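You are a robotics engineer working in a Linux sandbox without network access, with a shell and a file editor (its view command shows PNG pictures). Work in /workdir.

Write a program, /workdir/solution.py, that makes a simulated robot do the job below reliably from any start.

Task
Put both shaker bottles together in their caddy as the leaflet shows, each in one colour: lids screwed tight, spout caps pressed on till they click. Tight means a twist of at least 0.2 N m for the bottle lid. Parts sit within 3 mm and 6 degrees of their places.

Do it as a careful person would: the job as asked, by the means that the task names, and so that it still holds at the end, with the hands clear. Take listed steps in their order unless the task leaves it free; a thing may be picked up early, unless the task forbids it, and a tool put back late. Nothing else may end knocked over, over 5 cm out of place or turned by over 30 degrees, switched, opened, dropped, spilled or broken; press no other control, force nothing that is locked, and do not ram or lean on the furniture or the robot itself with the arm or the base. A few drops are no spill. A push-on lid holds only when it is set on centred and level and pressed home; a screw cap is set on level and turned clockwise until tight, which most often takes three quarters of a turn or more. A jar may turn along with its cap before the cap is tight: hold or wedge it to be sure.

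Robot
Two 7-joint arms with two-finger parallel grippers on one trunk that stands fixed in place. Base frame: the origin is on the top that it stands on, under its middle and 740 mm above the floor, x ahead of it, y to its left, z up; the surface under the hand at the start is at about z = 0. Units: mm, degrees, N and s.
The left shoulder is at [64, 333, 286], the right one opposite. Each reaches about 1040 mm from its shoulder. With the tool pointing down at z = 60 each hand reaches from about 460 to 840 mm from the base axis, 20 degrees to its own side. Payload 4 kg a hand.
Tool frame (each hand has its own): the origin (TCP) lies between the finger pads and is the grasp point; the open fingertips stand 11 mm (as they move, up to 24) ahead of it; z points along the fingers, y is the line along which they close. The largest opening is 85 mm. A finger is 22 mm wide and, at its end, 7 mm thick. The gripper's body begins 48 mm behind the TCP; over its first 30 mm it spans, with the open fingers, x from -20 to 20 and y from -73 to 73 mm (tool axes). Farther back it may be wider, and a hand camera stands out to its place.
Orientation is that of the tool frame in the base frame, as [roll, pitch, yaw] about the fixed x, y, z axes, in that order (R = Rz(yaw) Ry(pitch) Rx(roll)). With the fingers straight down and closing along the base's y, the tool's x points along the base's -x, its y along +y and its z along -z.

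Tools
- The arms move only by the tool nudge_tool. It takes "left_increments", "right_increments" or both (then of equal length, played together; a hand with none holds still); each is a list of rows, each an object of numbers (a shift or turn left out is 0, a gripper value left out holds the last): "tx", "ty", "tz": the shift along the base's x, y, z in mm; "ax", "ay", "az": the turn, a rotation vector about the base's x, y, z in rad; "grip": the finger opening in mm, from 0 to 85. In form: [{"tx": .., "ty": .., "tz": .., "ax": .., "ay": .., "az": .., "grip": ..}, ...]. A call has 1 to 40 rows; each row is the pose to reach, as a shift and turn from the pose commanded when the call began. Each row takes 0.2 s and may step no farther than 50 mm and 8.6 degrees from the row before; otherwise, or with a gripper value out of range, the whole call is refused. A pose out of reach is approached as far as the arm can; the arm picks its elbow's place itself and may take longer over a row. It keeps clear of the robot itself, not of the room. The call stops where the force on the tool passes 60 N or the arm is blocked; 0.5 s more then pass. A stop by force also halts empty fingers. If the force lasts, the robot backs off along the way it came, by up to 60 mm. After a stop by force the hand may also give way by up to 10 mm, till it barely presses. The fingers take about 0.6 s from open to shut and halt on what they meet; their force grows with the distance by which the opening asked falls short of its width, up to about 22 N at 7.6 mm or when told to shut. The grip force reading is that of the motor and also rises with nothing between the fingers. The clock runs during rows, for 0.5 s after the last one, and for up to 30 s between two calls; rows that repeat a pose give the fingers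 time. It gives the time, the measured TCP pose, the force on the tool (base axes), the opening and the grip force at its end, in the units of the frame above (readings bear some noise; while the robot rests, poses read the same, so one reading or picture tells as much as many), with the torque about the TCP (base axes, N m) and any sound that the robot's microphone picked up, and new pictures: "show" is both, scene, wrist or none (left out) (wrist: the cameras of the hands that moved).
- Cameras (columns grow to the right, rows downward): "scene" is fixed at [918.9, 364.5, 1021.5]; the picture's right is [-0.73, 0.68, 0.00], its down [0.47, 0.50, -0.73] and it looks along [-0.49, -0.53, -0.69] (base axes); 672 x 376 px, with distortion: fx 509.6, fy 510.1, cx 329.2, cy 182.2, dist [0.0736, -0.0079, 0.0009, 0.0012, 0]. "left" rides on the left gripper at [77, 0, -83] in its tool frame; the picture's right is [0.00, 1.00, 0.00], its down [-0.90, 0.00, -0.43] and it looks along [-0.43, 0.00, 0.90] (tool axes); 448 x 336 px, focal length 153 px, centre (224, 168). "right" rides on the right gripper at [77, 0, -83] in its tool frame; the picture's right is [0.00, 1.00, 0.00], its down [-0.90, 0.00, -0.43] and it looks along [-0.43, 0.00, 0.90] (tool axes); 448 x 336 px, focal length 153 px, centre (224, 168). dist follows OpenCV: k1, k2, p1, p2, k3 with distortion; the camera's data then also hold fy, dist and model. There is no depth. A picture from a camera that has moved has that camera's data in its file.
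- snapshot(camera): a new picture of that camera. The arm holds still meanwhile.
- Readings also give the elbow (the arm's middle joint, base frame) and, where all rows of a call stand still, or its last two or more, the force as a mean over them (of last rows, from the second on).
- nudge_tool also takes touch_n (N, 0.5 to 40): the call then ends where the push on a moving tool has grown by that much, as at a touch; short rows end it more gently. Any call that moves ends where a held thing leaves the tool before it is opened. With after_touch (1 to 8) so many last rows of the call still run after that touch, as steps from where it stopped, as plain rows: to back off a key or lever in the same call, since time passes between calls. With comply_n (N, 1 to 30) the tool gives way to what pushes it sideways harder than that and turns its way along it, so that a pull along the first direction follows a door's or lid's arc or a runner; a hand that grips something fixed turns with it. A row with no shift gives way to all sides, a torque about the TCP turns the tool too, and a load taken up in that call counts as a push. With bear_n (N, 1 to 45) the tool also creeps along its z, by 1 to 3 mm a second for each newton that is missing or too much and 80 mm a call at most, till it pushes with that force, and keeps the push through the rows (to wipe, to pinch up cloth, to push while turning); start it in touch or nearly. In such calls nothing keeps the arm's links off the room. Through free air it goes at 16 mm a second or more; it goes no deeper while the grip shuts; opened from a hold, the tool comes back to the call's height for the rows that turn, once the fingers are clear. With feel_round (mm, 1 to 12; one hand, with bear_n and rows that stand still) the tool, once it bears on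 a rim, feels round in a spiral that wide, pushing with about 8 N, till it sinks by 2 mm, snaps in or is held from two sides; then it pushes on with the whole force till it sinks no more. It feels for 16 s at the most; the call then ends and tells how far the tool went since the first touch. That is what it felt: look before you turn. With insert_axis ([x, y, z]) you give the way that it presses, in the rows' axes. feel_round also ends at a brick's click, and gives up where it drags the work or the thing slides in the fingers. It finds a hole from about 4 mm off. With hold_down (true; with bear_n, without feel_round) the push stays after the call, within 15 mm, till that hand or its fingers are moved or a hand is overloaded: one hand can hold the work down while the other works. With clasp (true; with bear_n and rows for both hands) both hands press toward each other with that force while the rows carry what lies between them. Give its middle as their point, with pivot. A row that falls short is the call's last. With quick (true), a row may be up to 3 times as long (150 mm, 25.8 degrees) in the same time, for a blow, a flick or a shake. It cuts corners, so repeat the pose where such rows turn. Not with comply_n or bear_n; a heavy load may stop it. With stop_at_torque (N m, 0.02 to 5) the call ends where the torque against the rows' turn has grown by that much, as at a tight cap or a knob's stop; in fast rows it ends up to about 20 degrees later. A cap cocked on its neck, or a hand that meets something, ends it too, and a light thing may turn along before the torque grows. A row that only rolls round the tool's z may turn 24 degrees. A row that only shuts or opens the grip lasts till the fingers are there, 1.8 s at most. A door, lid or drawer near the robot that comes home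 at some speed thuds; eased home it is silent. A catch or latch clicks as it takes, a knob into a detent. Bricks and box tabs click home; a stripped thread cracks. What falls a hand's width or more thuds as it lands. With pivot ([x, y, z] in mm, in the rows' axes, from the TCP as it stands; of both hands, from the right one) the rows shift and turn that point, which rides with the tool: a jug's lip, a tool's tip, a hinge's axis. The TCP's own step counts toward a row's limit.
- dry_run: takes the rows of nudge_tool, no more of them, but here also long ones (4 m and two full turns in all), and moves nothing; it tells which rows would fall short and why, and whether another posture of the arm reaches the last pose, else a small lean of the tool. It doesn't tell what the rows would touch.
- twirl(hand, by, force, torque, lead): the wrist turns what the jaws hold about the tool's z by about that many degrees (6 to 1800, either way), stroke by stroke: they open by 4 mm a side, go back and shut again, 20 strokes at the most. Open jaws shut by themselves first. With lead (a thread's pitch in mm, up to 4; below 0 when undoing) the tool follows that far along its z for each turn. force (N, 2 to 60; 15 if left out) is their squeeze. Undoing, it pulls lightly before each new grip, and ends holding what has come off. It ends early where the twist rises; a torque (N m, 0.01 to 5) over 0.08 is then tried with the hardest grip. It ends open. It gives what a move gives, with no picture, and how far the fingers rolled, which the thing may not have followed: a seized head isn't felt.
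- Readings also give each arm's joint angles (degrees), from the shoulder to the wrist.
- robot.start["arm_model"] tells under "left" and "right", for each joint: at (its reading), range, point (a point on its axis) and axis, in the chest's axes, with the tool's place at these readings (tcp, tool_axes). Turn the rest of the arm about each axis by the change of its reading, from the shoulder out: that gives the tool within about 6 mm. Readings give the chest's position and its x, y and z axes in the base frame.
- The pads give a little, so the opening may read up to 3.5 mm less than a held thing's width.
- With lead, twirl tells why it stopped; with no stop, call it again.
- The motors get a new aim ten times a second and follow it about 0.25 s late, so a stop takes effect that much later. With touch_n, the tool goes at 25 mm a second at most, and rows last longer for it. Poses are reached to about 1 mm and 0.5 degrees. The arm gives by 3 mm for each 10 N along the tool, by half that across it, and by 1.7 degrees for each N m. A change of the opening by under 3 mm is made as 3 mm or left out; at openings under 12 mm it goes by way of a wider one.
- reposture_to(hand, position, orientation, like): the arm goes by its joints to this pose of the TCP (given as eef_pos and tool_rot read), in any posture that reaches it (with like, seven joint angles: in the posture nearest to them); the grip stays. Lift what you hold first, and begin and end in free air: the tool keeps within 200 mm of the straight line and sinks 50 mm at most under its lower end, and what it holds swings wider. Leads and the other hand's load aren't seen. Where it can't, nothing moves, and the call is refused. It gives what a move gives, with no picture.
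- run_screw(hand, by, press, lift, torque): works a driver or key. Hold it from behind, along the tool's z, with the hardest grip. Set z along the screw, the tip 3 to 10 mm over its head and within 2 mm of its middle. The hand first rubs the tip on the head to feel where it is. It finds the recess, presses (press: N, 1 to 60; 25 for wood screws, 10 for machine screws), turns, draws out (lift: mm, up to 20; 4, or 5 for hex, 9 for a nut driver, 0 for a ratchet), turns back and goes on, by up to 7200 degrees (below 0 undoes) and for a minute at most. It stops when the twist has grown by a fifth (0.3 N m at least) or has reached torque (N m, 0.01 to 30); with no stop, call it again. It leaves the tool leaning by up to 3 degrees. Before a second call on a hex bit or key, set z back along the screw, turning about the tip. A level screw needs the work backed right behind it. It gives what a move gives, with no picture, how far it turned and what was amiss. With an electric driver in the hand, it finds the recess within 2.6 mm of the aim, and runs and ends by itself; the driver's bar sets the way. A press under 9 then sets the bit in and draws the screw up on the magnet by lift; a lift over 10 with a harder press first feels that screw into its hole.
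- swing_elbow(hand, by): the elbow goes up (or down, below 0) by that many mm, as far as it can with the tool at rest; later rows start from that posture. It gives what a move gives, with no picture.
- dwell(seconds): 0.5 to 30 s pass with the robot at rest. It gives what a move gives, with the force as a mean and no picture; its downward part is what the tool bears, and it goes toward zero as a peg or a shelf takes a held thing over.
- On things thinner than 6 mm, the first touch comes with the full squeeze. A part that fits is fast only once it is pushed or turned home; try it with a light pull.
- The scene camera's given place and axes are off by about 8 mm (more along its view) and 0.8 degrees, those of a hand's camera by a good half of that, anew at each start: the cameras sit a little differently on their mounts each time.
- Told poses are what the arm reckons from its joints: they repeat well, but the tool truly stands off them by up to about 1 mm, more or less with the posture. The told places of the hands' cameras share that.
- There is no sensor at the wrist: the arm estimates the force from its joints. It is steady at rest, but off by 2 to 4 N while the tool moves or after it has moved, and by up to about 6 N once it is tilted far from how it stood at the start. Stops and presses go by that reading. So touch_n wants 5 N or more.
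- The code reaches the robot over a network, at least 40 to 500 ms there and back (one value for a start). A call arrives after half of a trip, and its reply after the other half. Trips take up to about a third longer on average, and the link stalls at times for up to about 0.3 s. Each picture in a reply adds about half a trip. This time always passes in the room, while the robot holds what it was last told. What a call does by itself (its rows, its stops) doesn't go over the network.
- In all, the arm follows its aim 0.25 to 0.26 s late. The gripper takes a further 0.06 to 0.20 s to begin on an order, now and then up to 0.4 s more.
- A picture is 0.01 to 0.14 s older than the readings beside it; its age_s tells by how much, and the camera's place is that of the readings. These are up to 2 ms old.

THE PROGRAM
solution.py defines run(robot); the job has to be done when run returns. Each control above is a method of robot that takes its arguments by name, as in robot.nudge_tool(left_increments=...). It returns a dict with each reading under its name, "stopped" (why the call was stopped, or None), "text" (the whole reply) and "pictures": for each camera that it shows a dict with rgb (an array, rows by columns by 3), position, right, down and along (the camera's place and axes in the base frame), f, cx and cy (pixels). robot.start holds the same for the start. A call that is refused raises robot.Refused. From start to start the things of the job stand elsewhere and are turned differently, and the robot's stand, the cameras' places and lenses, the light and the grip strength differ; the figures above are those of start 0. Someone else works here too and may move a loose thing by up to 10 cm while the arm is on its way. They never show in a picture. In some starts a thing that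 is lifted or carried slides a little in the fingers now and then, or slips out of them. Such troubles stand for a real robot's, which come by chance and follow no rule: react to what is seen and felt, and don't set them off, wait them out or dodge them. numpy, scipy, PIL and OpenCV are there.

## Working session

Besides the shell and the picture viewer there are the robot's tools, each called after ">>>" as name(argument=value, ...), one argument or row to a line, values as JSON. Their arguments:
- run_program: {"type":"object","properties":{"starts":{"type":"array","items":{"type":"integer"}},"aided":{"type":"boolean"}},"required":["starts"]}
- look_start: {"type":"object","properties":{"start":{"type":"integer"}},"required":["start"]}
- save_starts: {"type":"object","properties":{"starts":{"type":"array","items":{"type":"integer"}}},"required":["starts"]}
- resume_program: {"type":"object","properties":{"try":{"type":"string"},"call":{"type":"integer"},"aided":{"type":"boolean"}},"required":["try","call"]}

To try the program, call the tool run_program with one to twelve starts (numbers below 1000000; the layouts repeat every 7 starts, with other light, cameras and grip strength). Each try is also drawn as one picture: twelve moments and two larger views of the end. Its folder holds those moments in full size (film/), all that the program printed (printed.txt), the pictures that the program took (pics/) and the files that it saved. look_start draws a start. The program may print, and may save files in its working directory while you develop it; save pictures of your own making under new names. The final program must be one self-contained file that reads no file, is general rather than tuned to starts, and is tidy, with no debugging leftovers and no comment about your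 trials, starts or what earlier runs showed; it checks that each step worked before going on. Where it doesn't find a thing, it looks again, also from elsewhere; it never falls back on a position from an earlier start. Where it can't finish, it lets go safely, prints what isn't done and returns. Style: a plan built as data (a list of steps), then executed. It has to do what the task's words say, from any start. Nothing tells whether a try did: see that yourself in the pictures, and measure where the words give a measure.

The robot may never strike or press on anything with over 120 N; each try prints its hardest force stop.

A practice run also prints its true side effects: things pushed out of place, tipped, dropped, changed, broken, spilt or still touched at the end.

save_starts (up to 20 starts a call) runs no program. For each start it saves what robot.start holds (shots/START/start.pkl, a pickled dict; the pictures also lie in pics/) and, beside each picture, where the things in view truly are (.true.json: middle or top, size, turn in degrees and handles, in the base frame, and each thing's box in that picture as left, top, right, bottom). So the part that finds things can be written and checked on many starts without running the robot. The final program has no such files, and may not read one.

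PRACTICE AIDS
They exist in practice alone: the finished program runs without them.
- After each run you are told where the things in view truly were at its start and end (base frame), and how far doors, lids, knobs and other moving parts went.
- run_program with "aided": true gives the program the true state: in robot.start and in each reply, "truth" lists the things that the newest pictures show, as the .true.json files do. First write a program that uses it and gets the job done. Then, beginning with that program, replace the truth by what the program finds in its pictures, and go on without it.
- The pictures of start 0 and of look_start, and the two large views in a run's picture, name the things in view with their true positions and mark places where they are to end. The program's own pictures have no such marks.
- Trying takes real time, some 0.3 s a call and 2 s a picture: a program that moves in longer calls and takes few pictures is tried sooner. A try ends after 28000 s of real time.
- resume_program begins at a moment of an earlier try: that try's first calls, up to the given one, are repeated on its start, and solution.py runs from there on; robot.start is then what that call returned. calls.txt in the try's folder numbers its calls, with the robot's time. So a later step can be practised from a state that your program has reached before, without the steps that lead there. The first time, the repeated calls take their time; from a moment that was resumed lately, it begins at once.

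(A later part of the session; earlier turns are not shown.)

```bash
cd /workdir && cat src/a_base.py src/dev.py; ls runs w start0 start0/pics shots/0 shots/0/pics
```

```text
"""Put two shaker bottles together in their caddy. Lengths in mm, angles in degrees."""
from dataclasses import dataclass, field, replace
from functools import lru_cache
from itertools import product

import cv2
import numpy as np
from scipy.optimize import least_squares
from scipy.spatial import ConvexHull
from scipy.spatial.distance import cdist
from scipy.spatial.transform import Rotation

UP = np.array([0.0, 0.0, 1.0])
SIDES = ("left", "right")


class Trouble(Exception):
    """A step did not work out; it may be tried again."""


# ---------------------------------------------------------------- geometry

def wrap(angle):
    return (angle + 180) % 360 - 180


def unit(vector):
    return vector / max(np.linalg.norm(vector), 1e-9)


def heading(angle):
    return np.array([np.cos(np.radians(angle)), np.sin(np.radians(angle)), 0.0])


def bearing(vector):
    return np.degrees(np.arctan2(vector[1], vector[0]))


def turn(axis, angle):
    return cv2.Rodrigues(np.radians(angle) * np.asarray(axis, float))[0]


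def rotvec(matrix):
    return Rotation.from_matrix(matrix).as_rotvec()


def attitude(yaw, tilt=0.0):
    """Tool axes with level jaws: the camera lies toward yaw, and the wrist leans that way by tilt."""
    return turn(UP, yaw) @ turn([0, 1, 0], tilt) @ np.diag([1.0, -1.0, -1.0])


def yaw_and_tilt(axes):
    yaw = bearing(axes[:, 1]) + 90
    return yaw, np.degrees(np.arctan2(-axes[:, 2] @ heading(yaw), -axes[2, 2]))


def reach_of_tips(opening):
    """How far the fingertips stand ahead of the TCP."""
    return 24 - 13 * (opening / 85) ** 2.4


@lru_cache(maxsize=None)
def hand_spheres(opening):
    """The hand as rows of (x, y, z, radius) in tool axes."""
    tip, half = reach_of_tips(opening), opening / 2
    finger = [(x, half + 4, tip - back, 4) for x in (-7, 0, 7) for back in (4, 13, 22, 31)]
    for x in (-9, 9):
        finger += [(x, half + 10, tip - 44, 10), (x, half + 22, tip - 48, 10),
                   (x, half / 2 + 40, tip / 2 - 61, 11), (x, 57, -75, 12), (x, half / 2 + 9, tip / 2 - 58, 10)]
    finger += [(0, 22, -68, 20), (-42, 12, -94, 17), (-42, 12, -106, 17), (52, 30, -154, 22)]
    middle = [(0, 0, -68, 20), (83, 0, -95, 22), (55, 0, -105, 15), (52, 0, -154, 22), (0, 0, -270, 48)]
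    middle += [(0, 0, z, 42) for z in range(-120, -250, -30)]
    return np.array(finger + [(x, -y, z, r) for x, y, z, r in finger] + middle, float)


def gap(spheres, others):
    """The least distance between two sets of spheres."""
    return (cdist(spheres[:, :3], others[:, :3]) - spheres[:, 3:] - others[:, 3]).min()


class Arm:
    """Kinematics of one arm: a ball shoulder, an elbow and a ball wrist."""

    def __init__(self, start, side):
        model, chest = start["arm_model"][side], np.array(start["chest axes"], float)
        self.side, self.sign = side, 1 if side == "right" else -1
        self.zero, self.limits = np.array(model["at"]), np.array(model["range"])
        self.points = np.array(model["point"]) @ chest + start["chest position"]
        self.axes = np.array([unit(axis) for axis in np.array(model["axis"]) @ chest])
        self.tcp = np.array(model["tcp"]) @ chest + start["chest position"]
        self.tool = (np.array(model["tool_axes"]) @ chest).T
        self.shoulder = np.r_[self.points[0, :2], self.points[1, 2]]
        chain = np.vstack([self.points[1::2], self.tcp])
        self.upper, self.fore, self.hand = np.linalg.norm(np.diff(chain, axis=0), axis=1)

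    def forward(self, joints):
        """The posture that these joint angles give."""
        axes, shift, places = np.eye(3), np.zeros(3), []
        for point, axis, angle in zip(self.points, self.axes, joints - self.zero):
            places.append(axes @ point + shift)
            axes = axes @ turn(axis, angle)
            shift = places[-1] - axes @ point
        along, upper = unit(places[5] - self.shoulder), places[3] - self.shoulder
        swivel = np.degrees(np.arctan2(upper @ np.cross(UP, along), upper @ (UP - along[2] * along)))
        return Posture(self, axes @ self.tcp + shift, axes @ self.tool, np.array(joints), places[3], swivel)

    def inverse(self, place, axes, swivel=0.0, flip=False):
        """The posture for a tool pose, with the elbow swivelled from its highest place."""
        rough = self.forward(self.ideal(place, axes, swivel, flip))
        joints = self.ideal(2 * place - rough.place, axes, swivel, flip) if rough.slack() > -15 else rough.joints
        return Posture(self, np.array(place, float), axes, joints, rough.elbow, swivel)

    def ideal(self, place, axes, swivel, flip):
        """Joint angles of an arm without the small offsets between its links."""
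        line = place - self.hand * axes[:, 2] - self.shoulder
        span, along = np.linalg.norm(line), unit(line)
        bend = np.degrees(np.arccos(np.clip(
            (span ** 2 - self.upper ** 2 - self.fore ** 2) / (2 * self.upper * self.fore), -1, 1)))
        aside = turn(along, -swivel) @ unit(UP - along[2] * along)
        run = np.clip((span ** 2 + self.upper ** 2 - self.fore ** 2) / (2 * span * self.upper), -1, 1)
        upper, hinge = run * along + np.sqrt(1 - run ** 2) * aside, np.cross(aside, along)
        frame = np.c_[np.cross(hinge, upper), hinge, upper]
        wrist = (frame @ turn([0, 1, 0], bend)).T @ axes * [-1, -1, 1]
        joints = np.r_[self.euler(frame), bend, self.euler(wrist)]
        if abs(joints[2]) > 90:
            joints[:3] = wrap(joints[0] + 180), -joints[1], wrap(joints[2] + 180)
        if flip:
            joints[4:] = wrap(joints[4] + 180), -joints[5], wrap(joints[6] + 180)
        joints[::2] *= self.sign * np.array([1, -1, -1, -1])
        return joints

    @staticmethod
    def euler(m):
        return np.degrees([np.arctan2(m[1, 2], m[0, 2]), np.arccos(np.clip(m[2, 2], -1, 1)),
                           np.arctan2(m[2, 1], -m[2, 0])])

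    def outward(self, place):
        return bearing(place - self.shoulder)


@dataclass
class Posture:
    arm: Arm
    place: np.ndarray
    axes: np.ndarray
    joints: np.ndarray
    elbow: np.ndarray
    swivel: float

    def shifted(self, shift):
        return self.arm.inverse(self.place + shift, self.axes, self.swivel, self.joints[5] < 0)

    def slack(self):
        """Degrees left to the nearest joint limit, or to a stretched elbow or wrist."""
        low, high = self.arm.limits.T
        return min((self.joints - low).min(), (high - self.joints).min(),
                   self.joints[3] - 20, abs(self.joints[5]) - 15)

    def hand(self, opening):
        spheres = hand_spheres(round(opening)).copy()
        spheres[:, :3] = spheres[:, :3] @ self.axes.T + self.place
        return spheres

    def links(self):
        wrist = self.place - self.arm.hand * self.axes[:, 2]
        line = np.vstack([np.linspace(wrist, self.elbow, 7), np.linspace(self.elbow, self.arm.shoulder, 9)[1:]])
        return np.c_[line, [54] + [48] * 5 + [70] * 9]


def apart(first, second):
    """The least distance between two arms, each given as the spheres of its hand and of its links."""
    return min(gap(np.vstack(first), second[0]), gap(first[0], second[1]), gap(first[1], second[1]) - 30)


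def block(middle, top, radius=0.0, half=(0.0, 0.0), yaw=0.0):
    """An upright box with rounded corners that stands on the table."""
    return np.r_[middle[:2], heading(yaw)[:2], half, radius, top]


def clearance(spheres, blocks):
    """The least distance from spheres to the blocks."""
    x, y, cos, sin, length, width, radius, top = blocks.T
    dx, dy = spheres[:, :1] - x, spheres[:, 1:2] - y
    a, b = abs(dx * cos + dy * sin) - length, abs(dy * cos - dx * sin) - width
    side = np.hypot(a.clip(0), b.clip(0)) + np.maximum(a, b).clip(None, 0) - radius
    over = spheres[:, 2:3] - top
    return (np.hypot(side.clip(0), over.clip(0)) + np.maximum(side, over).clip(None, 0) - spheres[:, 3:]).min()


import pickle, time
np.set_printoptions(precision=1, suppress=True, linewidth=200)
_log = open('log.txt', 'w'); _shots = []; _t0 = time.time()
def note(*a): print('%6.1f' % _cell[0].state['t'] if _cell else '', '#%d' % _n[0], *a, file=_log, flush=True)
_cell = []; _n = [0]
def record(cell, side, r, tag=''):
    _n[0] += tag != 'start'
    hands = {h.side: dict(place=h.place, axes=h.axes, opening=h.opening, joints=h.reading('joint angles'), load=h.load and (h.load[0].kind, h.load[0].colour, h.load[1], h.load[2])) for h in cell.hands}
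    P = dict(r['pictures'][side]); P['rgb'] = cv2.imencode('.png', P['rgb'])[1]
    _shots.append(dict(side=side, tag=tag, picture=P, truth=r.get('truth'), hands=hands, t=cell.state['t'], call=_n[0]))
def dump():
    pickle.dump(_shots, open('shots.pkl', 'wb')); note('real time', round(time.time()-_t0), 'cpu', round(time.process_time()))
_call = Cell.call
def _logged(self, name, **k):
    _cell[:] = [self]
    s = _call(self, name, **k); _n[0] += 1
    side = k.get('hand') or ('left' if 'left_increments' in k else 'right'); L = self.state
    opts = {a: b for a, b in k.items() if a in ('touch_n', 'bear_n', 'stop_at_torque', 'feel_round')}
    extra = [l for l in L['text'].split('\n') if l and not l.startswith(('left_', 'right_', 'left joints', 'right joints', 'chest', 't:', 'stopped in'))]
    note('   .', name[:3], side[0], len(k.get(side+'_increments', [])), L[side+'_eef_pos'], np.round(yaw_and_tilt(Rotation.from_euler('xyz', L[side+'_tool_rot'], degrees=True).as_matrix())), 'F', L[side+'_contact_force'], 'w', L[side+'_gripper_width'], 'q', np.round(L[side+'_joint angles']).astype(int), opts or '', (s or '')[:110], str(extra)[:200] if extra else '')
    return s
Cell.call = _logged

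import io, zlib, base64
RESUME = None
def checkpoint(cell, index, *what):
    note('STEP', index, *what)
    class P(pickle.Pickler):
        def persistent_id(self, o):
            if o is cell.robot: return 'robot'
            if o is cell.state: return 'state'
            if isinstance(o, type) and globals().get(o.__name__) is o and o.__module__ == __name__: return o.__name__
    f = io.BytesIO(); P(f).dump((cell, index, _n[0])); open('step%02d.bin' % index, 'wb').write(f.getvalue())
def begin(robot):
    if RESUME is None: return Cell(robot), -1
    class U(pickle.Unpickler):
        def persistent_load(self, n): return robot if n == 'robot' else robot.start if n == 'state' else globals()[n]
    cell, index, _n[0] = U(io.BytesIO(zlib.decompress(base64.b64decode(RESUME)))).load()
    return cell, index
runs:
002_start9
003_start2
004_start0
005_start0
006_start0
007_start7
008_start14
008_start21
009_start21
010_start21
011_start21
012_start21
013_start21
014_start21
015_start21
016_start21
017_start21
018_start21
019_start21
019_start23
019_start25
020_start21
021_start21

shots/0:
pics
start.pkl

shots/0/pics:
000_left.json
000_left.png
000_left.true.json
000_right.json
000_right.png
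000_right.true.json
000_scene.json
000_scene.png
000_scene.true.json

start0:
pics

start0/pics:
000_left.json
000_left.png
000_right.json
000_right.png
000_scene.json
000_scene.png

w:
a.png
b.png
e1.py
e10.py
e11.py
e2.py
e3.py
e4.py
e5.py
e6.py
e7.py
e8.py
e9.py
fake.py
geo.py
ik1.py
kin0.py
lib0.py
lib1.py
log.txt
m.py
m2.py
model.py
mont.py
s1.py
scenes.png
scenes2.png
t.py
wrists.png
```

View /workdir/start0/pics/000_scene.png

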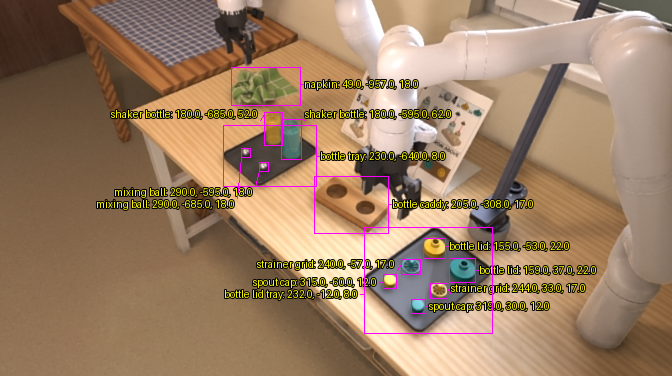

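```bash
cd /workdir && ls -la runs/020_start21 runs/021_start21 runs/019_start21 | head -80; tail -30 runs/021_start21/log.txt; tail -5 runs/020_start21/log.txt; grep STEP runs/019_start21/log.txt
```

```text
runs/019_start21:
total 13100
drwxr-xr-x  4 agent agent     4096 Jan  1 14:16 .
drwxr-xr-x 25 agent agent     4096 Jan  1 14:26 ..
-rw-r--r--  1 agent agent     5710 Jan  1  1970 calls.txt
drwxr-xr-x  2 agent agent     4096 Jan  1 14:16 film
-rw-r--r--  1 agent agent  1487968 Jan  1  1970 film.png
-rw-r--r--  1 agent agent    28072 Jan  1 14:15 log.txt
drwxr-xr-x  2 agent agent     4096 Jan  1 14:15 pics
-rw-r--r--  1 agent agent       49 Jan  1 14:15 printed.txt
-rw-r--r--  1 agent agent 11812874 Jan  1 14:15 shots.pkl
-rw-r--r--  1 agent agent    41947 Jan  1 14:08 solution.py

runs/020_start21:
total 1492
drwxr-xr-x  3 agent agent    4096 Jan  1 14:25 .
drwxr-xr-x 25 agent agent    4096 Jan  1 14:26 ..
-rw-r--r--  1 agent agent    5786 Jan  1  1970 calls.txt
drwxr-xr-x  2 agent agent    4096 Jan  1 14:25 film
-rw-r--r--  1 agent agent 1497507 Jan  1  1970 film.png
-rw-r--r--  1 agent agent    2389 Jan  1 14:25 printed.txt
-rw-r--r--  1 agent agent     806 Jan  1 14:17 solution.py

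runs/021_start21:
total 916
drwxr-xr-x  3 agent agent   4096 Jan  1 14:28 .
drwxr-xr-x 25 agent agent   4096 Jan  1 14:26 ..
-rw-r--r--  1 agent agent   7203 Jan  1  1970 calls.txt
drwxr-xr-x  2 agent agent   4096 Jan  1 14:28 film
-rw-r--r--  1 agent agent 895002 Jan  1  1970 film.png
-rw-r--r--  1 agent agent      0 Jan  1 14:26 printed.txt
-rw-r--r--  1 agent agent  12298 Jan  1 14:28 probe.pkl
-rw-r--r--  1 agent agent   1163 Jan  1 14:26 solution.py
 129.2 #59 STEP install bottle yellow
 171.3 #81 STEP install bottle teal
 209.4 #104 STEP install ball yellow
 241.2 #124 STEP install ball teal
 274.8 #144 STEP install grid yellow
 319.7 #172 STEP install grid teal
 354.1 #193 STEP install lid yellow
 388.7 #214 STEP install lid teal
 437.2 #240 STEP screw lid yellowtail: cannot open 'runs/021_start21/log.txt' for reading: No such file or directory
tail: cannot open 'runs/020_start21/log.txt' for reading: No such file or directory
```

```bash
cd /workdir && time python w/fake.py 0 0 1 2 3 4 5 6 2>&1 | tail -60
```

```text
start 0
  bott y: r t15 roll -4>3;  bott t: r t15 roll -9>-5;  ball y: r t15 roll -3>3;  ball t: r t8 roll 4>-5;  grid y: l t0 roll -2>2;  grid t: r t8 roll 3>-5;  lid y: l t0 roll 1>2;  lid t: r t8 roll 0>-5;
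   screw yellow left [-80. -85.] 30 [  52.   81.  -25.  124. -160.   99. -148.] (-15, 18, 20) 7s
   screw teal right [ 70. -85.] -30 [-103.   79.  -26.  122.  -10.   62.  158.] (-90, -8, 30) 3s  cap y: l t0 roll -3>2;  cap t: r t8 roll -9>-5;(via)
   calls 383 14s
start 1
  bott y: r t22 roll -4>-7;  bott t: r t15 roll 6>0;  ball y: r t15 roll -3>-7;  ball t: r t8 roll 4>0;  grid y: l t0 roll -14>-13;  grid t: r t8 roll 0>0;  lid y: l t0 roll 4>2;  lid t: r t8 roll -3>0;FAILED no room for two hands at the yellow bottle
FAILED screw lid yellow no room for two hands at the yellow bottle

   calls 144 9s
start 2
  bott y: r t15 roll -1>4;  bott t: l t-8 roll -21>-28;  ball y: r t8 roll -49>-40;  ball t: l t-8 roll -23>-28;  grid y: r t8 roll 2>4;  grid t: r t8 roll -1>-1;  lid y: r t8 roll 1>4;  lid t: r t15 roll 7>-1;
   screw yellow right [ 90. -78.] -60 [-105.   88.  -53.  104.   18.   82.  125.] (-90, -15, 30) 2s
   screw teal left [-80. -85.] 30 [  54.   77.  -27.  114. -165.   86. -152.] (-45, 25, 30) 3s  cap y: r t8 roll -4>4;  cap t: r t8 roll -3>-1;
   calls 370 10s
start 3
  bott y: r t22 roll -4>5;  bott t: r t8 roll -9>-4;  ball y: r t15 roll -3>5;  ball t: r t0 roll 4>-4;  grid y: r t15 roll 8>5;  grid t: r t0 roll 2>-4;  lid y: r t15 roll 5>5;  lid t: r t0 roll -18>-19;
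   screw yellow left [250. -78.] -30 [  78.   74.   30.  100. -139.   91.  153.] (120, -30, 20) 5s
   screw teal right [ 70. -85.] -30 [-98.  77. -28. 109. -15.  73. 155.] (-75, -22, 30) 2s  cap y: r t15 roll -5>-9;  cap t: r t0 roll 1>-4;
   calls 352 12s
start 4
  bott y: r t22 roll -4>3;  bott t: r t15 roll -9>-4;  ball y: r t15 roll -4>3;  ball t: r t8 roll 3>-4;  grid y: l t8 roll 45>48;  grid t: r t8 roll 2>-3;  lid y: l t8 roll 18>49;  lid t: r t8 roll -1>-4;FAILED no room for two hands at the yellow bottle
FAILED screw lid yellow no room for two hands at the yellow bottle

   calls 146 9s
start 5
  bott y: r t15 roll 1>7;  bott t: r t15 roll -8>-2;  ball y: r t15 roll 2>7;  ball t: r t8 roll -7>-2;  grid y: l t0 roll 0>2;  grid t: r t8 roll 5>-2;  lid y: l t0 roll 6>2;  lid t: r t8 roll 4>-2;
   screw yellow left [-80. -85.] 30 [  52.   80.  -25.  122. -161.   96. -149.] (-15, 18, 20) 7s
   screw teal right [ 90. -78.] -30 [-86.  72. -29. 114.  -7.  69. 152.] (-75, -15, 30) 3s  cap y: l t0 roll 2>2;  cap t: r t8 roll 6>-2;
   calls 380 15s
start 6
  bott y: r t22 roll -2>5;  bott t: r t15 roll -7>-2;  ball y: r t15 roll -2>5;  ball t: r t8 roll 5>-2;  grid y: l t0 roll -2>2;  grid t: r t8 roll -8>-2;  lid y: l t0 roll -1>2;  lid t: r t15 roll 2>-2;
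   screw yellow right [240. -85.] 60 [  79.   90.   52.  104.  -16.   89. -126.] (-120, -15, 20) 6s
   NO ROUTE left [440. 330. 340.] [ -9.  10. -11.  90.   2.  81.  -2.] -> [ 212. -299.  194.] [73. 42.  0. 68. -8. 57. 31.]
      here [(0, 36, 53), (25, 32, 78), (50, 27, 100), (75, 23, 100), (100, 18, 100), (125, 13, 100), (150, 8, 100), (175, 3, 100)]
      goal [(0, 42, 4), (25, 46, 1), (50, 43, 4), (75, 40, 8), (100, 36, 15), (125, 32, 26), (150, 27, 37), (175, 21, 35)]
FAILED no clear way for the left arm
FAILED screw lid yellow no clear way for the left arm

   calls 156 10s
real	1m18.634s
user	1m18.421s
sys	0m0.161s
```

```bash
cd /workdir && for r in 008_start21 009_start21 010_start21 011_start21 012_start21 013_start21 014_start21 015_start21; do echo "=== $r"; grep -n "twirl\|bear_n\|stop_at_torque" runs/$r/solution.py | cut -c1-220; grep -i "twirl\|bear\|rolled" runs/$r/printed.txt | cut -c1-330 | head -14; done
```

```text
=== 008_start21
=== 009_start21
147:        b.last = robot.twirl(hand=L_, by=120, lead=3, torque=0.3, force=25); b.say(L_); extra(b)
=== 010_start21
150:        b.last = robot.nudge_tool(left_increments=[{}]*3+rows+[rows[-1]]*3, bear_n=f); b.say(L_); extra(b)
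=== 011_start21
=== 012_start21
170:        b.last = robot.twirl(hand=L_, by=[420, 300, 100][i], lead=4, torque=0.4, force=25); b.say(L_); b.say(R_); extra(b)
=== 013_start21
=== 014_start21
174:        b.go(L_, bear_n=f, hold=8); extra(b); r = sn(b, L_, 'c6_%d' % f); tru(r, ['cap'])
=== 015_start21
```

```bash
cd /workdir && for r in 009_start21 010_start21 012_start21 013_start21; do echo "=== $r"; sed -n '138,200p' runs/$r/solution.py | cut -c1-220; cut -c1-260 runs/$r/printed.txt | tail -42; done
```

```text
=== 009_start21
def print(*a): builtins.print(*a, file=_log, flush=True)
def tru(r, names):
    for t in r['truth']:
        if any(n in t['name'] for n in names): print('   T', t['name'], t['centre'], t['size'][0], 'yaw', t['yaw'], 'tilt', t['tilt'], t['foot_top_z'], {k: v for k, v in t.items() if k not in ('name','centre','size','yaw
def extra(b):
    print('   >>', [l for l in b.last['text'].split('\n') if not l.startswith(('left_', 'right_', 'chest', 't:'))])
def run(robot):
    b = Bot(robot); L_ = 'left'
    for i in range(5):
        b.last = robot.twirl(hand=L_, by=120, lead=3, torque=0.3, force=25); b.say(L_); extra(b)
        r = sn(b, L_, 'tw%d' % i); tru(r, ['bottle lid', 'shaker bottle', 'caddy'])
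=== 010_start21
def print(*a): builtins.print(*a, file=_log, flush=True)
def tru(r, names):
    for t in r['truth']:
        if any(n in t['name'] for n in names): print('   T', t['name'], t['centre'], t['size'][0], 'yaw', t['yaw'], 'tilt', t['tilt'], t['foot_top_z'], {k: v for k, v in t.items() if k not in ('name','centre','size','yaw
def extra(b):
    print('   >>', [l for l in b.last['text'].split('\n') if not l.startswith(('left_', 'right_', 'chest', 't:'))])
def run(robot):
    b = Bot(robot); L_ = 'left'
    p0, R0 = b.cmd[L_]
    for i, f in enumerate([10, 10, 10, 15, 15, 20, 20, 30, 30, 30]):
        R = b.cmd[L_][1]
        rows = [dict(az=float(-np.radians(6*k))) for k in range(1, 16)]
        b.last = robot.nudge_tool(left_increments=[{}]*3+rows+[rows[-1]]*3, bear_n=f); b.say(L_); extra(b)
        b.cmd[L_] = b.pose(L_)
        r = sn(b, L_, 'tw%d' % i); tru(r, ['bottle lid', 'shaker bottle', 'caddy'])
        grip(b, L_, 66); b.go(L_, R=Rz(90) @ b.cmd[L_][1], ang=20); b.go(L_, np.r_[p0[:2], 122], R0); grip(b, L_, 0)
=== 012_start21
def print(*a): builtins.print(*a, file=_log, flush=True)
def tru(r, names):
    for t in r['truth']:
        if any(n in t['name'] for n in names): print('   T', t['name'], t['centre'], t['size'][0], 'yaw', t['yaw'], 'tilt', t['tilt'], t['foot_top_z'], {k: v for k, v in t.items() if k not in ('name','centre','size','yaw
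def extra(b):
    print('   >>', [l for l in b.last['text'].split('\n') if not l.startswith(('left_', 'right_', 'chest', 't:'))])
MODEL='8004955b070000000000007d94288c0961726d5f6d6f64656c947d94288c046c656674947d94288c026174945d942847404ae00000000000474039cf5c28f5c28f47401270a3d70a3d7147405156666666666647c0003d70a3d70a3d47405536666666666647406052e14
def srs(h, p, R, swivel, flip=False):
    sg = 1 if h == 'right' else -1
    S = np.r_[BASE[h], 285.7]; L1, L2 = 420.8, 314.3
    W = np.array(p)-309.5*R[:, 2]; d = W-S; D = np.linalg.norm(d); u = d/D
    q4 = np.arccos(np.clip((D*D-L1*L1-L2*L2)/(2*L1*L2), -1, 1))
    up = np.array([0, 0, 1.])-u[2]*u; up /= np.linalg.norm(up)
    v = np.cos(np.radians(swivel))*up+np.sin(np.radians(swivel))*np.cross(up, u)
    a = (D*D+L1*L1-L2*L2)/(2*D); E = S+a*u+np.sqrt(max(L1*L1-a*a, 0))*v
    z3 = (E-S)/L1; y3 = np.cross(v, u); R3 = np.c_[np.cross(y3, z3), y3, z3]
    a1, q2, a3 = Rot.from_matrix(R3).as_euler('ZYZ', degrees=True)
    a5, q6, a7 = Rot.from_matrix((R3@Ry(np.degrees(q4))).T@R@np.diag([-1, -1, 1.])).as_euler('ZYZ', degrees=True)
    if flip: a5, q6, a7 = wrap(a5+180), -q6, wrap(a7+180)
    return np.array([sg*a1, q2, -sg*a3, np.degrees(q4), -sg*a5, q6, -sg*a7]), E, W
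def run(robot):
    b = Bot(robot); L_ = 'left'; R_ = 'right'
    grip(b, L_, 70); b.go(L_, [198, -258, 250])
    travel(b, L_, [250, -50, 250], nat(L_, [250, -50])); grip(b, R_, 85)
    p = np.array([198, -258.3, 62]); R = tool(175, 60)
    pre = p - 70*R[:, 2] + [0, 0, 100]
    b.repost(R_, pre, R, srs(R_, pre, R, -45)[0])
    b.go(R_, p - 70*R[:, 2], step=20); b.go(R_, p, step=10, hold=1); grip(b, R_, 0)
    w = [198, -258.3]; R = tool(205)
    b.repost(L_, w+[220], R, srs(L_, w+[220], R, 0)[0])
    b.go(L_, w+[122], step=10, touch_n=10); r = sn(b, 'scene', 'k3'); tru(r, ['lid', 'shaker']); extra(b)
    for i in range(3):
        b.last = robot.twirl(hand=L_, by=[420, 300, 100][i], lead=4, torque=0.4, force=25); b.say(L_); b.say(R_); extra(b)
        r = sn(b, L_, 'tw%d' % i); tru(r, ['bottle lid', 'shaker bottle', 'caddy'])
=== 013_start21
def print(*a): builtins.print(*a, file=_log, flush=True)
def tru(r, names):
    for t in r['truth']:
        if any(n in t['name'] for n in names): print('   T', t['name'], t['centre'], t['size'][0], 'yaw', t['yaw'], 'tilt', t['tilt'], t['foot_top_z'], {k: v for k, v in t.items() if k not in ('name','centre','size','yaw
def extra(b):
    print('   >>', [l for l in b.last['text'].split('\n') if not l.startswith(('left_', 'right_', 'chest', 't:'))])
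MODEL='8004955b070000000000007d94288c0961726d5f6d6f64656c947d94288c046c656674947d94288c026174945d942847404ae00000000000474039cf5c28f5c28f47401270a3d70a3d7147405156666666666647c0003d70a3d70a3d47405536666666666647406052e14
def srs(h, p, R, swivel, flip=False):
    sg = 1 if h == 'right' else -1
    S = np.r_[BASE[h], 285.7]; L1, L2 = 420.8, 314.3
    W = np.array(p)-309.5*R[:, 2]; d = W-S; D = np.linalg.norm(d); u = d/D
    q4 = np.arccos(np.clip((D*D-L1*L1-L2*L2)/(2*L1*L2), -1, 1))
    up = np.array([0, 0, 1.])-u[2]*u; up /= np.linalg.norm(up)
    v = np.cos(np.radians(swivel))*up+np.sin(np.radians(swivel))*np.cross(up, u)
    a = (D*D+L1*L1-L2*L2)/(2*D); E = S+a*u+np.sqrt(max(L1*L1-a*a, 0))*v
    z3 = (E-S)/L1; y3 = np.cross(v, u); R3 = np.c_[np.cross(y3, z3), y3, z3]
    a1, q2, a3 = Rot.from_matrix(R3).as_euler('ZYZ', degrees=True)
    a5, q6, a7 = Rot.from_matrix((R3@Ry(np.degrees(q4))).T@R@np.diag([-1, -1, 1.])).as_euler('ZYZ', degrees=True)
    if flip: a5, q6, a7 = wrap(a5+180), -q6, wrap(a7+180)
    return np.array([sg*a1, q2, -sg*a3, np.degrees(q4), -sg*a5, q6, -sg*a7]), E, W
def run(robot):
    b = Bot(robot); L_ = 'left'; R_ = 'right'
    b.say(L_); b.say(R_)
    w = [198, -258.3]; z = 122
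    b.go(L_, w+[z], tool(205), grip=66, hold=1)
    for i in range(12):
        b.go(L_, grip=0)
        for a in (185, 165, 150):
            b.go(L_, w+[z], tool(a), ang=5, hold=1)
            print('      R', b.last['right_contact_force'], b.last['right_wrist_torque'], b.last.get('heard'))
        r = sn(b, L_, 'tw%d' % i); tru(r, ['bottle lid', 'shaker bottle'])
        b.go(L_, grip=66)
        z = max(z-0.6, 116)
        b.go(L_, w+[z], tool(205), ang=20)
```

```bash
cd /workdir && for r in 009_start21 010_start21 012_start21; do echo "=== $r"; ls runs/$r; cut -c1-300 runs/$r/log.txt | grep -v "caddy" | head -60; done
```

```text
=== 009_start21
calls.txt
film
film.png
log.txt
pics
printed.txt
solution.py
tw0.pkl
tw1.pkl
tw2.pkl
tw3.pkl
tw4.pkl
left t 144.9 [198.1, -257.8, 122.9] [179.8, -0.2, -76.8] F [-1.7, 2.5, 1.5] T [-0.36, -0.27, 0.1] w 64.8 gf 0.1 q [72.1, 49.4, -9.5, 65.4, 7.7, 65.6, -4.7] None
   >> ['fingers rolled: 120.0', 'strokes: 2']
   T shaker bottle [212.0, -357.0, 68.0] 58.0 yaw 145.0 tilt 0 [10.0, 126.0] {}
   T shaker bottle [197.0, -258.0, 58.0] 51.0 yaw 69.0 tilt 0 [10.0, 106.0] {}
   T bottle lid [159.0, 37.0, 22.0] 60.0 yaw 87.0 tilt 0 [4.0, 39.0] {}
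   T bottle lid [197.0, -258.0, 118.0] 53.0 yaw -32.0 tilt 0 [100.0, 135.0] {}
   T bottle lid tray [232.0, -12.0, 8.0] 190.0 yaw 87.0 tilt 0 [0.0, 16.0] {}
left t 161.8 [197.2, -257.9, 122.2] [179.7, -0.2, -76.5] F [-1.0, 1.3, 0.3] T [-0.32, -0.13, -0.04] w 64.8 gf 0.1 q [71.7, 49.5, -10.5, 65.4, 8.5, 65.6, -5.5] None
   >> ['fingers rolled: 120.0', 'strokes: 2']
   T shaker bottle [212.0, -357.0, 68.0] 58.0 yaw 145.0 tilt 0 [10.0, 126.0] {}
   T shaker bottle [198.0, -259.0, 58.0] 51.0 yaw -51.0 tilt 0 [10.0, 106.0] {}
   T bottle lid [159.0, 37.0, 22.0] 60.0 yaw 87.0 tilt 0 [4.0, 39.0] {}
   T bottle lid [198.0, -259.0, 118.0] 53.0 yaw -152.0 tilt 0 [100.0, 135.0] {}
   T bottle lid tray [232.0, -12.0, 8.0] 190.0 yaw 87.0 tilt 0 [0.0, 16.0] {}
left t 178.5 [197.5, -257.8, 121.8] [-180.0, 0.0, -76.7] F [-2.1, 1.4, 1.7] T [-0.16, -0.18, -0.09] w 64.8 gf 0.1 q [71.5, 49.7, -11.2, 65.1, 9.4, 66.0, -5.9] None
   >> ['fingers rolled: 120.0', 'strokes: 2']
   T shaker bottle [212.0, -357.0, 68.0] 58.0 yaw 145.0 tilt 0 [10.0, 126.0] {}
   T shaker bottle [197.0, -258.0, 58.0] 51.0 yaw -164.0 tilt 0 [10.0, 106.0] {}
   T bottle lid [159.0, 37.0, 22.0] 60.0 yaw 87.0 tilt 0 [4.0, 39.0] {}
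   T bottle lid [197.0, -258.0, 117.0] 53.0 yaw 88.0 tilt 0 [100.0, 135.0] {}
   T bottle lid tray [232.0, -12.0, 8.0] 190.0 yaw 87.0 tilt 0 [0.0, 16.0] {}
left t 195.2 [197.5, -257.2, 122.5] [179.9, -0.3, -76.3] F [0.9, 1.7, 2.1] T [-0.26, 0.11, -0.04] w 64.8 gf 0.0 q [71.1, 49.5, -11.9, 65.7, 9.8, 65.4, -6.5] None
   >> ['fingers rolled: 120.0', 'strokes: 2']
   T shaker bottle [212.0, -357.0, 68.0] 58.0 yaw 145.0 tilt 0 [10.0, 126.0] {}
   T shaker bottle [198.0, -257.0, 58.0] 51.0 yaw 78.0 tilt 0 [10.0, 106.0] {}
   T bottle lid [159.0, 37.0, 22.0] 60.0 yaw 87.0 tilt 0 [4.0, 39.0] {}
   T bottle lid [198.0, -257.0, 117.0] 53.0 yaw -32.0 tilt 0 [100.0, 135.0] {}
   T bottle lid tray [232.0, -12.0, 8.0] 190.0 yaw 87.0 tilt 0 [0.0, 16.0] {}
left t 212.2 [197.3, -258.1, 122.3] [-180.0, 0.0, -76.5] F [-1.9, 0.8, 0.6] T [-0.04, -0.24, -0.12] w 64.8 gf 0.1 q [70.9, 49.9, -12.4, 65.0, 10.3, 66.1, -6.7] None
   >> ['fingers rolled: 120.0', 'strokes: 2']
   T shaker bottle [212.0, -357.0, 68.0] 58.0 yaw 145.0 tilt 0 [10.0, 126.0] {}
   T shaker bottle [197.0, -258.0, 58.0] 51.0 yaw -39.0 tilt 0 [10.0, 106.0] {}
   T bottle lid [159.0, 37.0, 22.0] 60.0 yaw 87.0 tilt 0 [4.0, 39.0] {}
   T bottle lid [197.0, -258.0, 117.0] 53.0 yaw -152.0 tilt 0 [100.0, 135.0] {}
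   T bottle lid tray [232.0, -12.0, 8.0] 190.0 yaw 87.0 tilt 0 [0.0, 16.0] {}
=== 010_start21
calls.txt
film
film.png
log.txt
pics
printed.txt
solution.py
tw0.pkl
tw1.pkl
tw2.pkl
tw3.pkl
tw4.pkl
tw5.pkl
tw6.pkl
tw7.pkl
tw8.pkl
tw9.pkl
left t 132.6 [199.2, -258.7, 122.9] [-179.8, 0.1, -141.2] F [-0.8, 4.0, 8.6] T [-0.31, -0.11, 0.03] w 51.1 gf 21.6 q [66.0, 51.4, -23.5, 64.6, 19.8, 67.6, 52.2] None
   >> ["left hand out of reach, approached as far as the arm can: row 14 (row 14: the arm would meet the robot's body; short by 0.0 mm and 1.0 degrees)", "left joints allow a turn about the tool's z of: [140.0, -270.0]"]
   T shaker bottle [212.0, -357.0, 68.0] 58.0 yaw 145.0 tilt 0 [10.0, 126.0] {}
   T shaker bottle [198.0, -259.0, 58.0] 51.0 yaw -172.0 tilt 0 [10.0, 106.0] {}
   T bottle lid [159.0, 37.0, 22.0] 60.0 yaw 87.0 tilt 0 [4.0, 39.0] {}
   T bottle lid [198.0, -259.0, 117.0] 53.0 yaw 24.0 tilt 0 [99.0, 134.0] {}
   T bottle lid tray [232.0, -12.0, 8.0] 190.0 yaw 87.0 tilt 0 [0.0, 16.0] {}
left t 135.2 [199.3, -258.3, 123.0] [180.0, 0.1, -141.3] F [-1.2, 2.8, 1.3] T [-0.42, -0.07, 0.0] w 65.5 gf 0.0 q [65.9, 51.5, -23.6, 64.5, 19.8, 67.7, 52.4] None
  !! left stopped None err 5.4
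left t 137.8 [198.5, -257.0, 117.8] [179.8, 0.1, -51.7] F [-2.5, 1.3, 1.2] T [-0.29, -0.33, -0.01] w 65.5 gf 0.0 q [96.8, 54.6, 45.3, 67.1, -37.6, 72.5, -1.6] None
left t 139.6 [197.6, -258.1, 122.3] [-179.9, -0.3, -76.7] F [-2.0, 2.0, 1.4] T [-0.25, -0.23, -0.03] w 65.5 gf 0.1 q [94.7, 52.6, 39.2, 66.9, -32.1, 70.5, 19.9] None
left t 142.1 [198.0, -258.5, 122.4] [-179.8, -0.2, -76.6] F [-1.7, 2.9, 1.8] T [-0.28, -0.18, -0.02] w 52.1 gf 22.3 q [94.7, 52.7, 39.3, 66.7, -32.1, 70.7, 19.7] None
left t 145.6 [198.1, -259.1, 121.5] [-179.4, -0.4, -141.4] F [0.9, 3.9, 9.8] T [-0.18, 0.07, 0.05] w 52.1 gf 21.2 q [86.9, 49.5, 21.4, 66.8, -17.9, 66.0, 76.0] None
   >> ["left hand out of reach, approached as far as the arm can: row 14 (row 14: the arm would meet the robot's body; short by 0.0 mm and 1.0 degrees)", "left joints allow a turn about the tool's z of: [140.0, -210.0]"]
   T shaker bottle [212.0, -357.0, 68.0] 58.0 yaw 145.0 tilt 0 [10.0, 126.0] {}
   T shaker bottle [198.0, -260.0, 58.0] 51.0 yaw -174.0 tilt 1 [10.0, 107.0] {}
   T bottle lid [159.0, 37.0, 22.0] 60.0 yaw 87.0 tilt 0 [4.0, 39.0] {}
   T bottle lid [197.0, -260.0, 116.0] 53.0 yaw -39.0 tilt 1 [98.0, 134.0] {}
   T bottle lid tray [232.0, -12.0, 8.0] 190.0 yaw 87.0 tilt 0 [0.0, 16.0] {}
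left t 148.0 [197.4, -259.3, 121.4] [-179.4, -0.3, -141.5] F [0.4, 1.6, 2.9] T [-0.24, 0.09, 0.04] w 66.5 gf 0.0 q [86.8, 49.6, 21.3, 66.7, -17.7, 66.1, 76.0] None
  !! left stopped None err 5.4
left t 150.2 [198.0, -258.5, 116.1] [-179.9, -0.2, -51.4] F [-2.9, 1.6, 1.6] T [-0.25, -0.41, -0.04] w 66.1 gf 0.1 q [101.7, 59.0, 58.6, 67.4, -48.5, 77.4, 3.5] None
left t 151.8 [198.2, -258.3, 122.6] [-179.8, -0.1, -76.8] F [-0.9, 1.5, -0.2] T [-0.22, 0.02, -0.14] w 66.1 gf 0.1 q [99.6, 56.5, 52.7, 66.8, -43.0, 75.6, 26.1] None
left t 153.4 [198.3, -258.2, 122.3] [-179.7, 0.0, -76.7] F [-0.7, 1.4, 0.0] T [-0.19, 0.03, -0.13] w 52.5 gf 21.1 q [99.7, 56.6, 52.8, 66.7, -43.0, 75.6, 26.0] None
left t 157.2 [199.4, -258.8, 121.3] [-179.4, -0.3, -144.0] F [-0.2, 4.4, 10.0] T [-0.23, -0.04, -0.11] w 52.5 gf 21.8 q [92.7, 51.7, 34.8, 67.1, -28.8, 68.9, 85.5] None
   >> ["left hand out of reach, approached as far as the arm can: row 15 (row 15: the arm would meet the robot's body; short by 0.0 mm and 5.0 degrees)", "left joints allow a turn about the tool's z of: [130.0, -150.0]"]
   T shaker bottle [212.0, -357.0, 68.0] 58.0 yaw 145.0 tilt 0 [10.0, 126.0] {}
   T shaker bottle [198.0, -259.0, 58.0] 51.0 yaw -175.0 tilt 0 [10.0, 106.0] {}
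   T bottle lid [159.0, 37.0, 22.0] 60.0 yaw 87.0 tilt 0 [4.0, 39.0] {}
   T bottle lid [198.0, -259.0, 115.0] 53.0 yaw -106.0 tilt 0 [98.0, 133.0] {}
   T bottle lid tray [232.0, -12.0, 8.0] 190.0 yaw 87.0 tilt 0 [0.0, 16.0] {}
left t 159.7 [199.3, -258.6, 121.4] [-179.5, -0.2, -144.1] F [-0.8, 2.6, 1.5] T [-0.37, -0.16, -0.12] w 66.1 gf 0.0 q [92.7, 51.6, 34.7, 67.0, -28.6, 68.9, 85.5] None
  !! left stopped None err 6.6
left t 161.9 [198.4, -257.6, 114.9] [-179.7, -0.1, -53.8] F [-0.6, 1.5, 1.3] T [-0.22, -0.11, -0.02] w 65.5 gf 0.0 q [103.2, 61.3, 64.2, 67.5, -53.0, 80.2, 8.1] None
left t 163.5 [198.1, -257.7, 122.0] [-179.7, -0.1, -77.0] F [-0.9, 1.0, 1.8] T [-0.1, -0.08, -0.08] w 65.5 gf 0.1 q [102.2, 59.2, 60.5, 67.2, -49.4, 78.7, 29.6] None
left t 165.1 [198.4, -258.0, 122.6] [-179.7, -0.2, -76.9] F [-1.0, 1.2, 1.5] T [-0.15, -0.07, -0.13] w 52.8 gf 21.6 q [102.1, 59.2, 60.5, 67.0, -49.4, 78.8, 29.5] None
left t 170.1 [199.3, -259.6, 119.3] [-179.7, -0.1, -166.9] F [-0.9, 3.4, 15.1] T [-0.2, -0.19, -0.04] w 52.8 gf 21.7 q [93.5, 52.6, 37.0, 66.5, -30.7, 69.9, 109.4] None
   >> ["left joints allow a turn about the tool's z of: [110.0, -140.0]"]
   T shaker bottle [212.0, -357.0, 68.0] 58.0 yaw 145.0 tilt 0 [10.0, 126.0] {}
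   T shaker bottle [198.0, -260.0, 58.0] 51.0 yaw -177.0 tilt 0 [10.0, 106.0] {}
   T bottle lid [159.0, 37.0, 22.0] 60.0 yaw 87.0 tilt 0 [4.0, 39.0] {}
   T bottle lid [198.0, -260.0, 114.0] 53.0 yaw 165.0 tilt 0 [97.0, 132.0] {}
   T bottle lid tray [232.0, -12.0, 8.0] 190.0 yaw 87.0 tilt 0 [0.0, 16.0] {}
left t 172.7 [199.1, -259.4, 119.5] [-179.7, -0.2, -166.8] F [-1.6, 1.8, 2.3] T [-0.22, -0.21, -0.08] w 66.5 gf 0.1 q [93.4, 52.5, 36.8, 66.6, -30.6, 69.9, 109.3] None
  !! left stopped None err 10.0
left t 175.0 [197.9, -258.0, 109.5] [-180.0, -0.1, -77.0] F [-0.5, 1.8, 1.8] T [-0.25, 0.02, -0.07] w 66.5 gf 0.1 q [101.6, 59.5, 58.5, 67.9, -49.0, 76.8, 29.6] None
left t 176.0 [199.3, -257.8, 123.2] [-179.8, 0.0, -76.6] F [-0.8, 1.3, 0.8] T [-0.1, -0.08, 0.0] w 66.5 gf 0.1 q [101.4, 58.6, 58.7, 66.8, -47.9, 78.3, 28.4] None
left t 177.8 [199.0, -257.8, 122.9] [-179.7, 0.1, -76.6] F [-1.1, 1.3, 1.0] T [-0.04, -0.13, -0.02] w 52.8 gf 22.0 q [101.5, 58.6, 58.8, 66.7, -47.9, 78.3, 28.3] None
left t 182.8 [199.5, -259.2, 118.0] [-179.4, 0.0, -166.8] F [-0.2, 3.5, 14.1] T [-0.11, 0.16, -0.06] w 52.8 gf 21.4 q [92.7, 52.0, 34.9, 67.0, -29.0, 68.7, 108.5] None
   >> ["left joints allow a turn about the tool's z of: [110.0, -150.0]"]
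   T shaker bottle [212.0, -357.0, 68.0] 58.0 yaw 145.0 tilt 0 [10.0, 126.0] {}
   T shaker bottle [199.0, -259.0, 58.0] 51.0 yaw -178.0 tilt 0 [10.0, 106.0] {}
   T bottle lid [159.0, 37.0, 22.0] 60.0 yaw 87.0 tilt 0 [4.0, 39.0] {}
   T bottle lid [199.0, -259.0, 113.0] 53.0 yaw 76.0 tilt 0 [96.0, 131.0] {}
   T bottle lid tray [232.0, -12.0, 8.0] 190.0 yaw 87.0 tilt 0 [0.0, 16.0] {}
left t 185.2 [199.5, -259.1, 118.1] [-179.5, -0.1, -166.9] F [-0.2, 1.6, 1.3] T [-0.19, 0.07, -0.08] w 66.5 gf 0.1 q [92.6, 52.0, 34.7, 67.0, -28.9, 68.7, 108.4] None
  !! left stopped None err 9.0
left t 187.5 [197.9, -258.0, 109.2] [-179.7, 0.0, -76.7] F [-1.8, 1.9, 0.9] T [-0.44, -0.16, -0.09] w 66.5 gf 0.0 q [103.2, 61.8, 64.0, 67.7, -53.3, 79.6, 31.2] None
left t 188.5 [199.1, -257.9, 121.6] [179.9, -0.3, -76.9] F [-0.2, 0.1, -0.9] T [-0.07, 0.06, -0.19] w 66.5 gf 0.0 q [102.9, 60.6, 63.9, 67.4, -52.7, 80.3, 31.2] None
left t 190.1 [199.0, -257.9, 121.2] [179.9, -0.3, -76.9] F [-0.1, 0.3, -0.5] T [-0.09, 0.07, -0.19] w 52.8 gf 21.9 q [102.9, 60.6, 63.9, 67.3, -52.7, 80.4, 31.2] None
=== 012_start21
calls.txt
film
film.png
k3.pkl
log.txt
pics
printed.txt
solution.py
tw0.pkl
tw1.pkl
tw2.pkl
left t 130.8 [198.3, -257.9, 124.0] [-179.9, -0.1, -76.8] F [-1.0, 3.3, 3.2] T [-0.52, -0.11, -0.02] w 70.7 gf 0.0 q [72.9, 49.3, -8.1, 65.1, 6.8, 65.9, -4.2] None
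left t 132.3 [197.5, -257.7, 250.4] [-179.9, -0.2, -76.8] F [-1.0, 2.1, 0.4] T [-0.31, -0.11, -0.05] w 70.7 gf 0.1 q [73.2, 44.0, -8.8, 51.9, 6.2, 84.3, -3.3] None
left t 136.2 [249.5, -49.6, 249.9] [179.9, 0.0, -63.6] F [-0.2, -1.0, 2.2] T [0.08, -0.01, -0.19] w 70.7 gf 0.0 q [57.7, 19.1, -7.4, 94.4, 2.5, 66.6, -2.1] None
right t 137.9 [199.5, -650.1, 249.6] [-179.9, 0.3, -66.4] F [0.6, 2.2, -0.2] T [-0.33, 0.06, -0.04] w 85.0 gf 0.1 q [-62.8, 9.4, 4.6, 107.3, -0.9, 63.5, 1.4] None
right t 141.5 [258.6, -263.6, 197.0] [-179.8, 60.0, -4.9] F [0.4, -4.6, 0.2] T [0.3, -0.3, -0.67] w 85.0 gf 0.1 q [-26.4, 55.2, -53.6, 100.3, 8.5, 96.2, -42.3] None
right t 143.3 [258.0, -263.4, 96.6] [-179.8, 60.2, -4.8] F [0.8, 0.2, 1.8] T [-0.05, -0.38, 0.08] w 85.0 gf 0.1 q [-23.7, 66.3, -48.1, 101.1, 16.2, 86.4, -41.6] None
right t 145.9 [197.5, -258.3, 61.9] [-180.0, 60.0, -5.0] F [-0.4, -1.3, 1.0] T [0.14, -0.3, -0.27] w 85.0 gf 0.0 q [-23.6, 68.6, -46.0, 112.2, 19.0, 73.8, -44.1] None
right t 147.7 [197.7, -258.5, 62.0] [-180.0, 60.0, -4.9] F [-0.7, -1.4, 1.2] T [0.15, -0.34, -0.23] w 49.3 gf 21.6 q [-23.6, 68.6, -46.0, 112.2, 19.0, 73.8, -44.1] None
left t 153.7 [198.0, -258.5, 220.0] [180.0, 0.1, 25.0] F [-1.5, 1.7, 3.2] T [-0.3, -0.25, 0.04] w 70.7 gf 0.0 q [77.4, 44.5, 1.8, 55.9, -1.4, 79.6, -100.9] None
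left t 158.3 [198.0, -257.9, 122.1] [180.0, 0.1, 25.0] F [-1.4, 1.0, 2.5] T [-0.12, -0.14, 0.17] w 70.7 gf 0.1 q [76.8, 49.0, 0.4, 65.4, -0.5, 65.5, -101.4] None
   T shaker bottle [210.0, -357.0, 68.0] 58.0 yaw 149.0 tilt 0 [10.0, 126.0] {}
   T shaker bottle [198.0, -258.0, 58.0] 51.0 yaw -171.0 tilt 0 [10.0, 106.0] {}
   T bottle lid [159.0, 37.0, 22.0] 60.0 yaw 87.0 tilt 0 [4.0, 39.0] {}
   T bottle lid [198.0, -258.0, 118.0] 53.0 yaw 88.0 tilt 0 [100.0, 135.0] {}
   T bottle lid tray [232.0, -12.0, 8.0] 190.0 yaw 87.0 tilt 0 [0.0, 16.0] {}
   T shaker leaflet [-107.0, -367.0, 133.0] 420.0 yaw 89.0 tilt 0 [0.0, 265.0] {}
   >> ["left joints allow a turn about the tool's z of: [310.0, -100.0]"]
left t 173.7 [198.5, -257.0, 121.7] [179.5, -1.1, -67.4] F [-2.8, 1.4, 3.4] T [-0.25, -0.15, -0.02] w 66.1 gf 0.0 q [66.6, 50.1, -20.8, 66.9, 17.3, 64.8, -20.1] the twist at the wrist rose to the torque asked for
right t 173.7 [198.5, -258.5, 62.0] [179.9, 60.2, -5.0] F [1.3, -1.0, 1.8] T [0.02, -0.41, -0.24] w 49.3 gf 21.3 q [-23.5, 68.7, -45.9, 111.9, 18.9, 74.1, -44.0] the twist at the wrist rose to the torque asked for
   >> ['fingers rolled: 73.0', 'strokes: 3', 'stopped: the twist at the wrist rose to the torque asked for']
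   T shaker bottle [210.0, -357.0, 68.0] 58.0 yaw 149.0 tilt 0 [10.0, 126.0] {}
   T shaker bottle [199.0, -258.0, 58.0] 51.0 yaw -171.0 tilt 1 [10.0, 107.0] {}
   T bottle lid [159.0, 37.0, 22.0] 60.0 yaw 87.0 tilt 0 [4.0, 39.0] {}
   T bottle lid [200.0, -258.0, 117.0] 53.0 yaw 3.0 tilt 1 [99.0, 135.0] {}
   T bottle lid tray [232.0, -12.0, 8.0] 190.0 yaw 87.0 tilt 0 [0.0, 16.0] {}
left t 187.4 [198.2, -252.0, 124.6] [178.5, -2.5, -73.5] F [-3.0, 3.1, 1.1] T [-0.36, -0.07, 0.17] w 65.1 gf 0.0 q [64.6, 48.7, -22.7, 70.0, 17.8, 62.1, -14.3] the twist at the wrist rose to the torque asked for
right t 187.4 [198.4, -258.7, 62.3] [-179.9, 60.3, -4.9] F [0.4, -3.2, 0.1] T [0.15, -0.22, -0.4] w 49.3 gf 21.3 q [-23.7, 68.7, -46.0, 111.9, 18.8, 74.1, -44.0] the twist at the wrist rose to the torque asked for
   >> ['fingers rolled: 1.0', 'strokes: 2', 'stopped: the twist at the wrist rose to the torque asked for']
   T shaker bottle [210.0, -357.0, 68.0] 58.0 yaw 149.0 tilt 0 [10.0, 126.0] {}
   T shaker bottle [199.0, -258.0, 59.0] 51.0 yaw -170.0 tilt 2 [10.0, 108.0] {}
   T bottle lid [159.0, 37.0, 22.0] 60.0 yaw 87.0 tilt 0 [4.0, 39.0] {}
   T bottle lid [201.0, -258.0, 117.0] 53.0 yaw 2.0 tilt 2 [99.0, 136.0] {}
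   T bottle lid tray [232.0, -12.0, 8.0] 190.0 yaw 87.0 tilt 0 [0.0, 16.0] {}
left t 201.1 [199.5, -249.8, 128.7] [178.6, -3.5, -77.7] F [-2.6, 2.6, 3.9] T [-0.16, -0.14, 0.08] w 64.8 gf 0.1 q [63.7, 47.7, -23.7, 71.5, 18.4, 60.9, -10.6] the twist at the wrist rose to the torque asked for
right t 201.1 [198.1, -258.7, 62.2] [-179.7, 60.1, -4.8] F [0.2, -0.5, 1.3] T [0.07, -0.48, -0.09] w 49.3 gf 21.6 q [-23.8, 68.7, -46.0, 112.1, 18.9, 73.9, -43.9] the twist at the wrist rose to the torque asked for
   >> ['fingers rolled: 2.0', 'strokes: 2', 'stopped: the twist at the wrist rose to the torque asked for']
   T shaker bottle [210.0, -357.0, 68.0] 58.0 yaw 149.0 tilt 0 [10.0, 126.0] {}
   T shaker bottle [199.0, -258.0, 59.0] 51.0 yaw -170.0 tilt 3 [10.0, 108.0] {}
   T bottle lid [159.0, 37.0, 22.0] 60.0 yaw 87.0 tilt 0 [4.0, 39.0] {}
   T bottle lid [201.0, -258.0, 117.0] 53.0 yaw -3.0 tilt 3 [99.0, 136.0] {}
   T bottle lid tray [232.0, -12.0, 8.0] 190.0 yaw 87.0 tilt 0 [0.0, 16.0] {}
```

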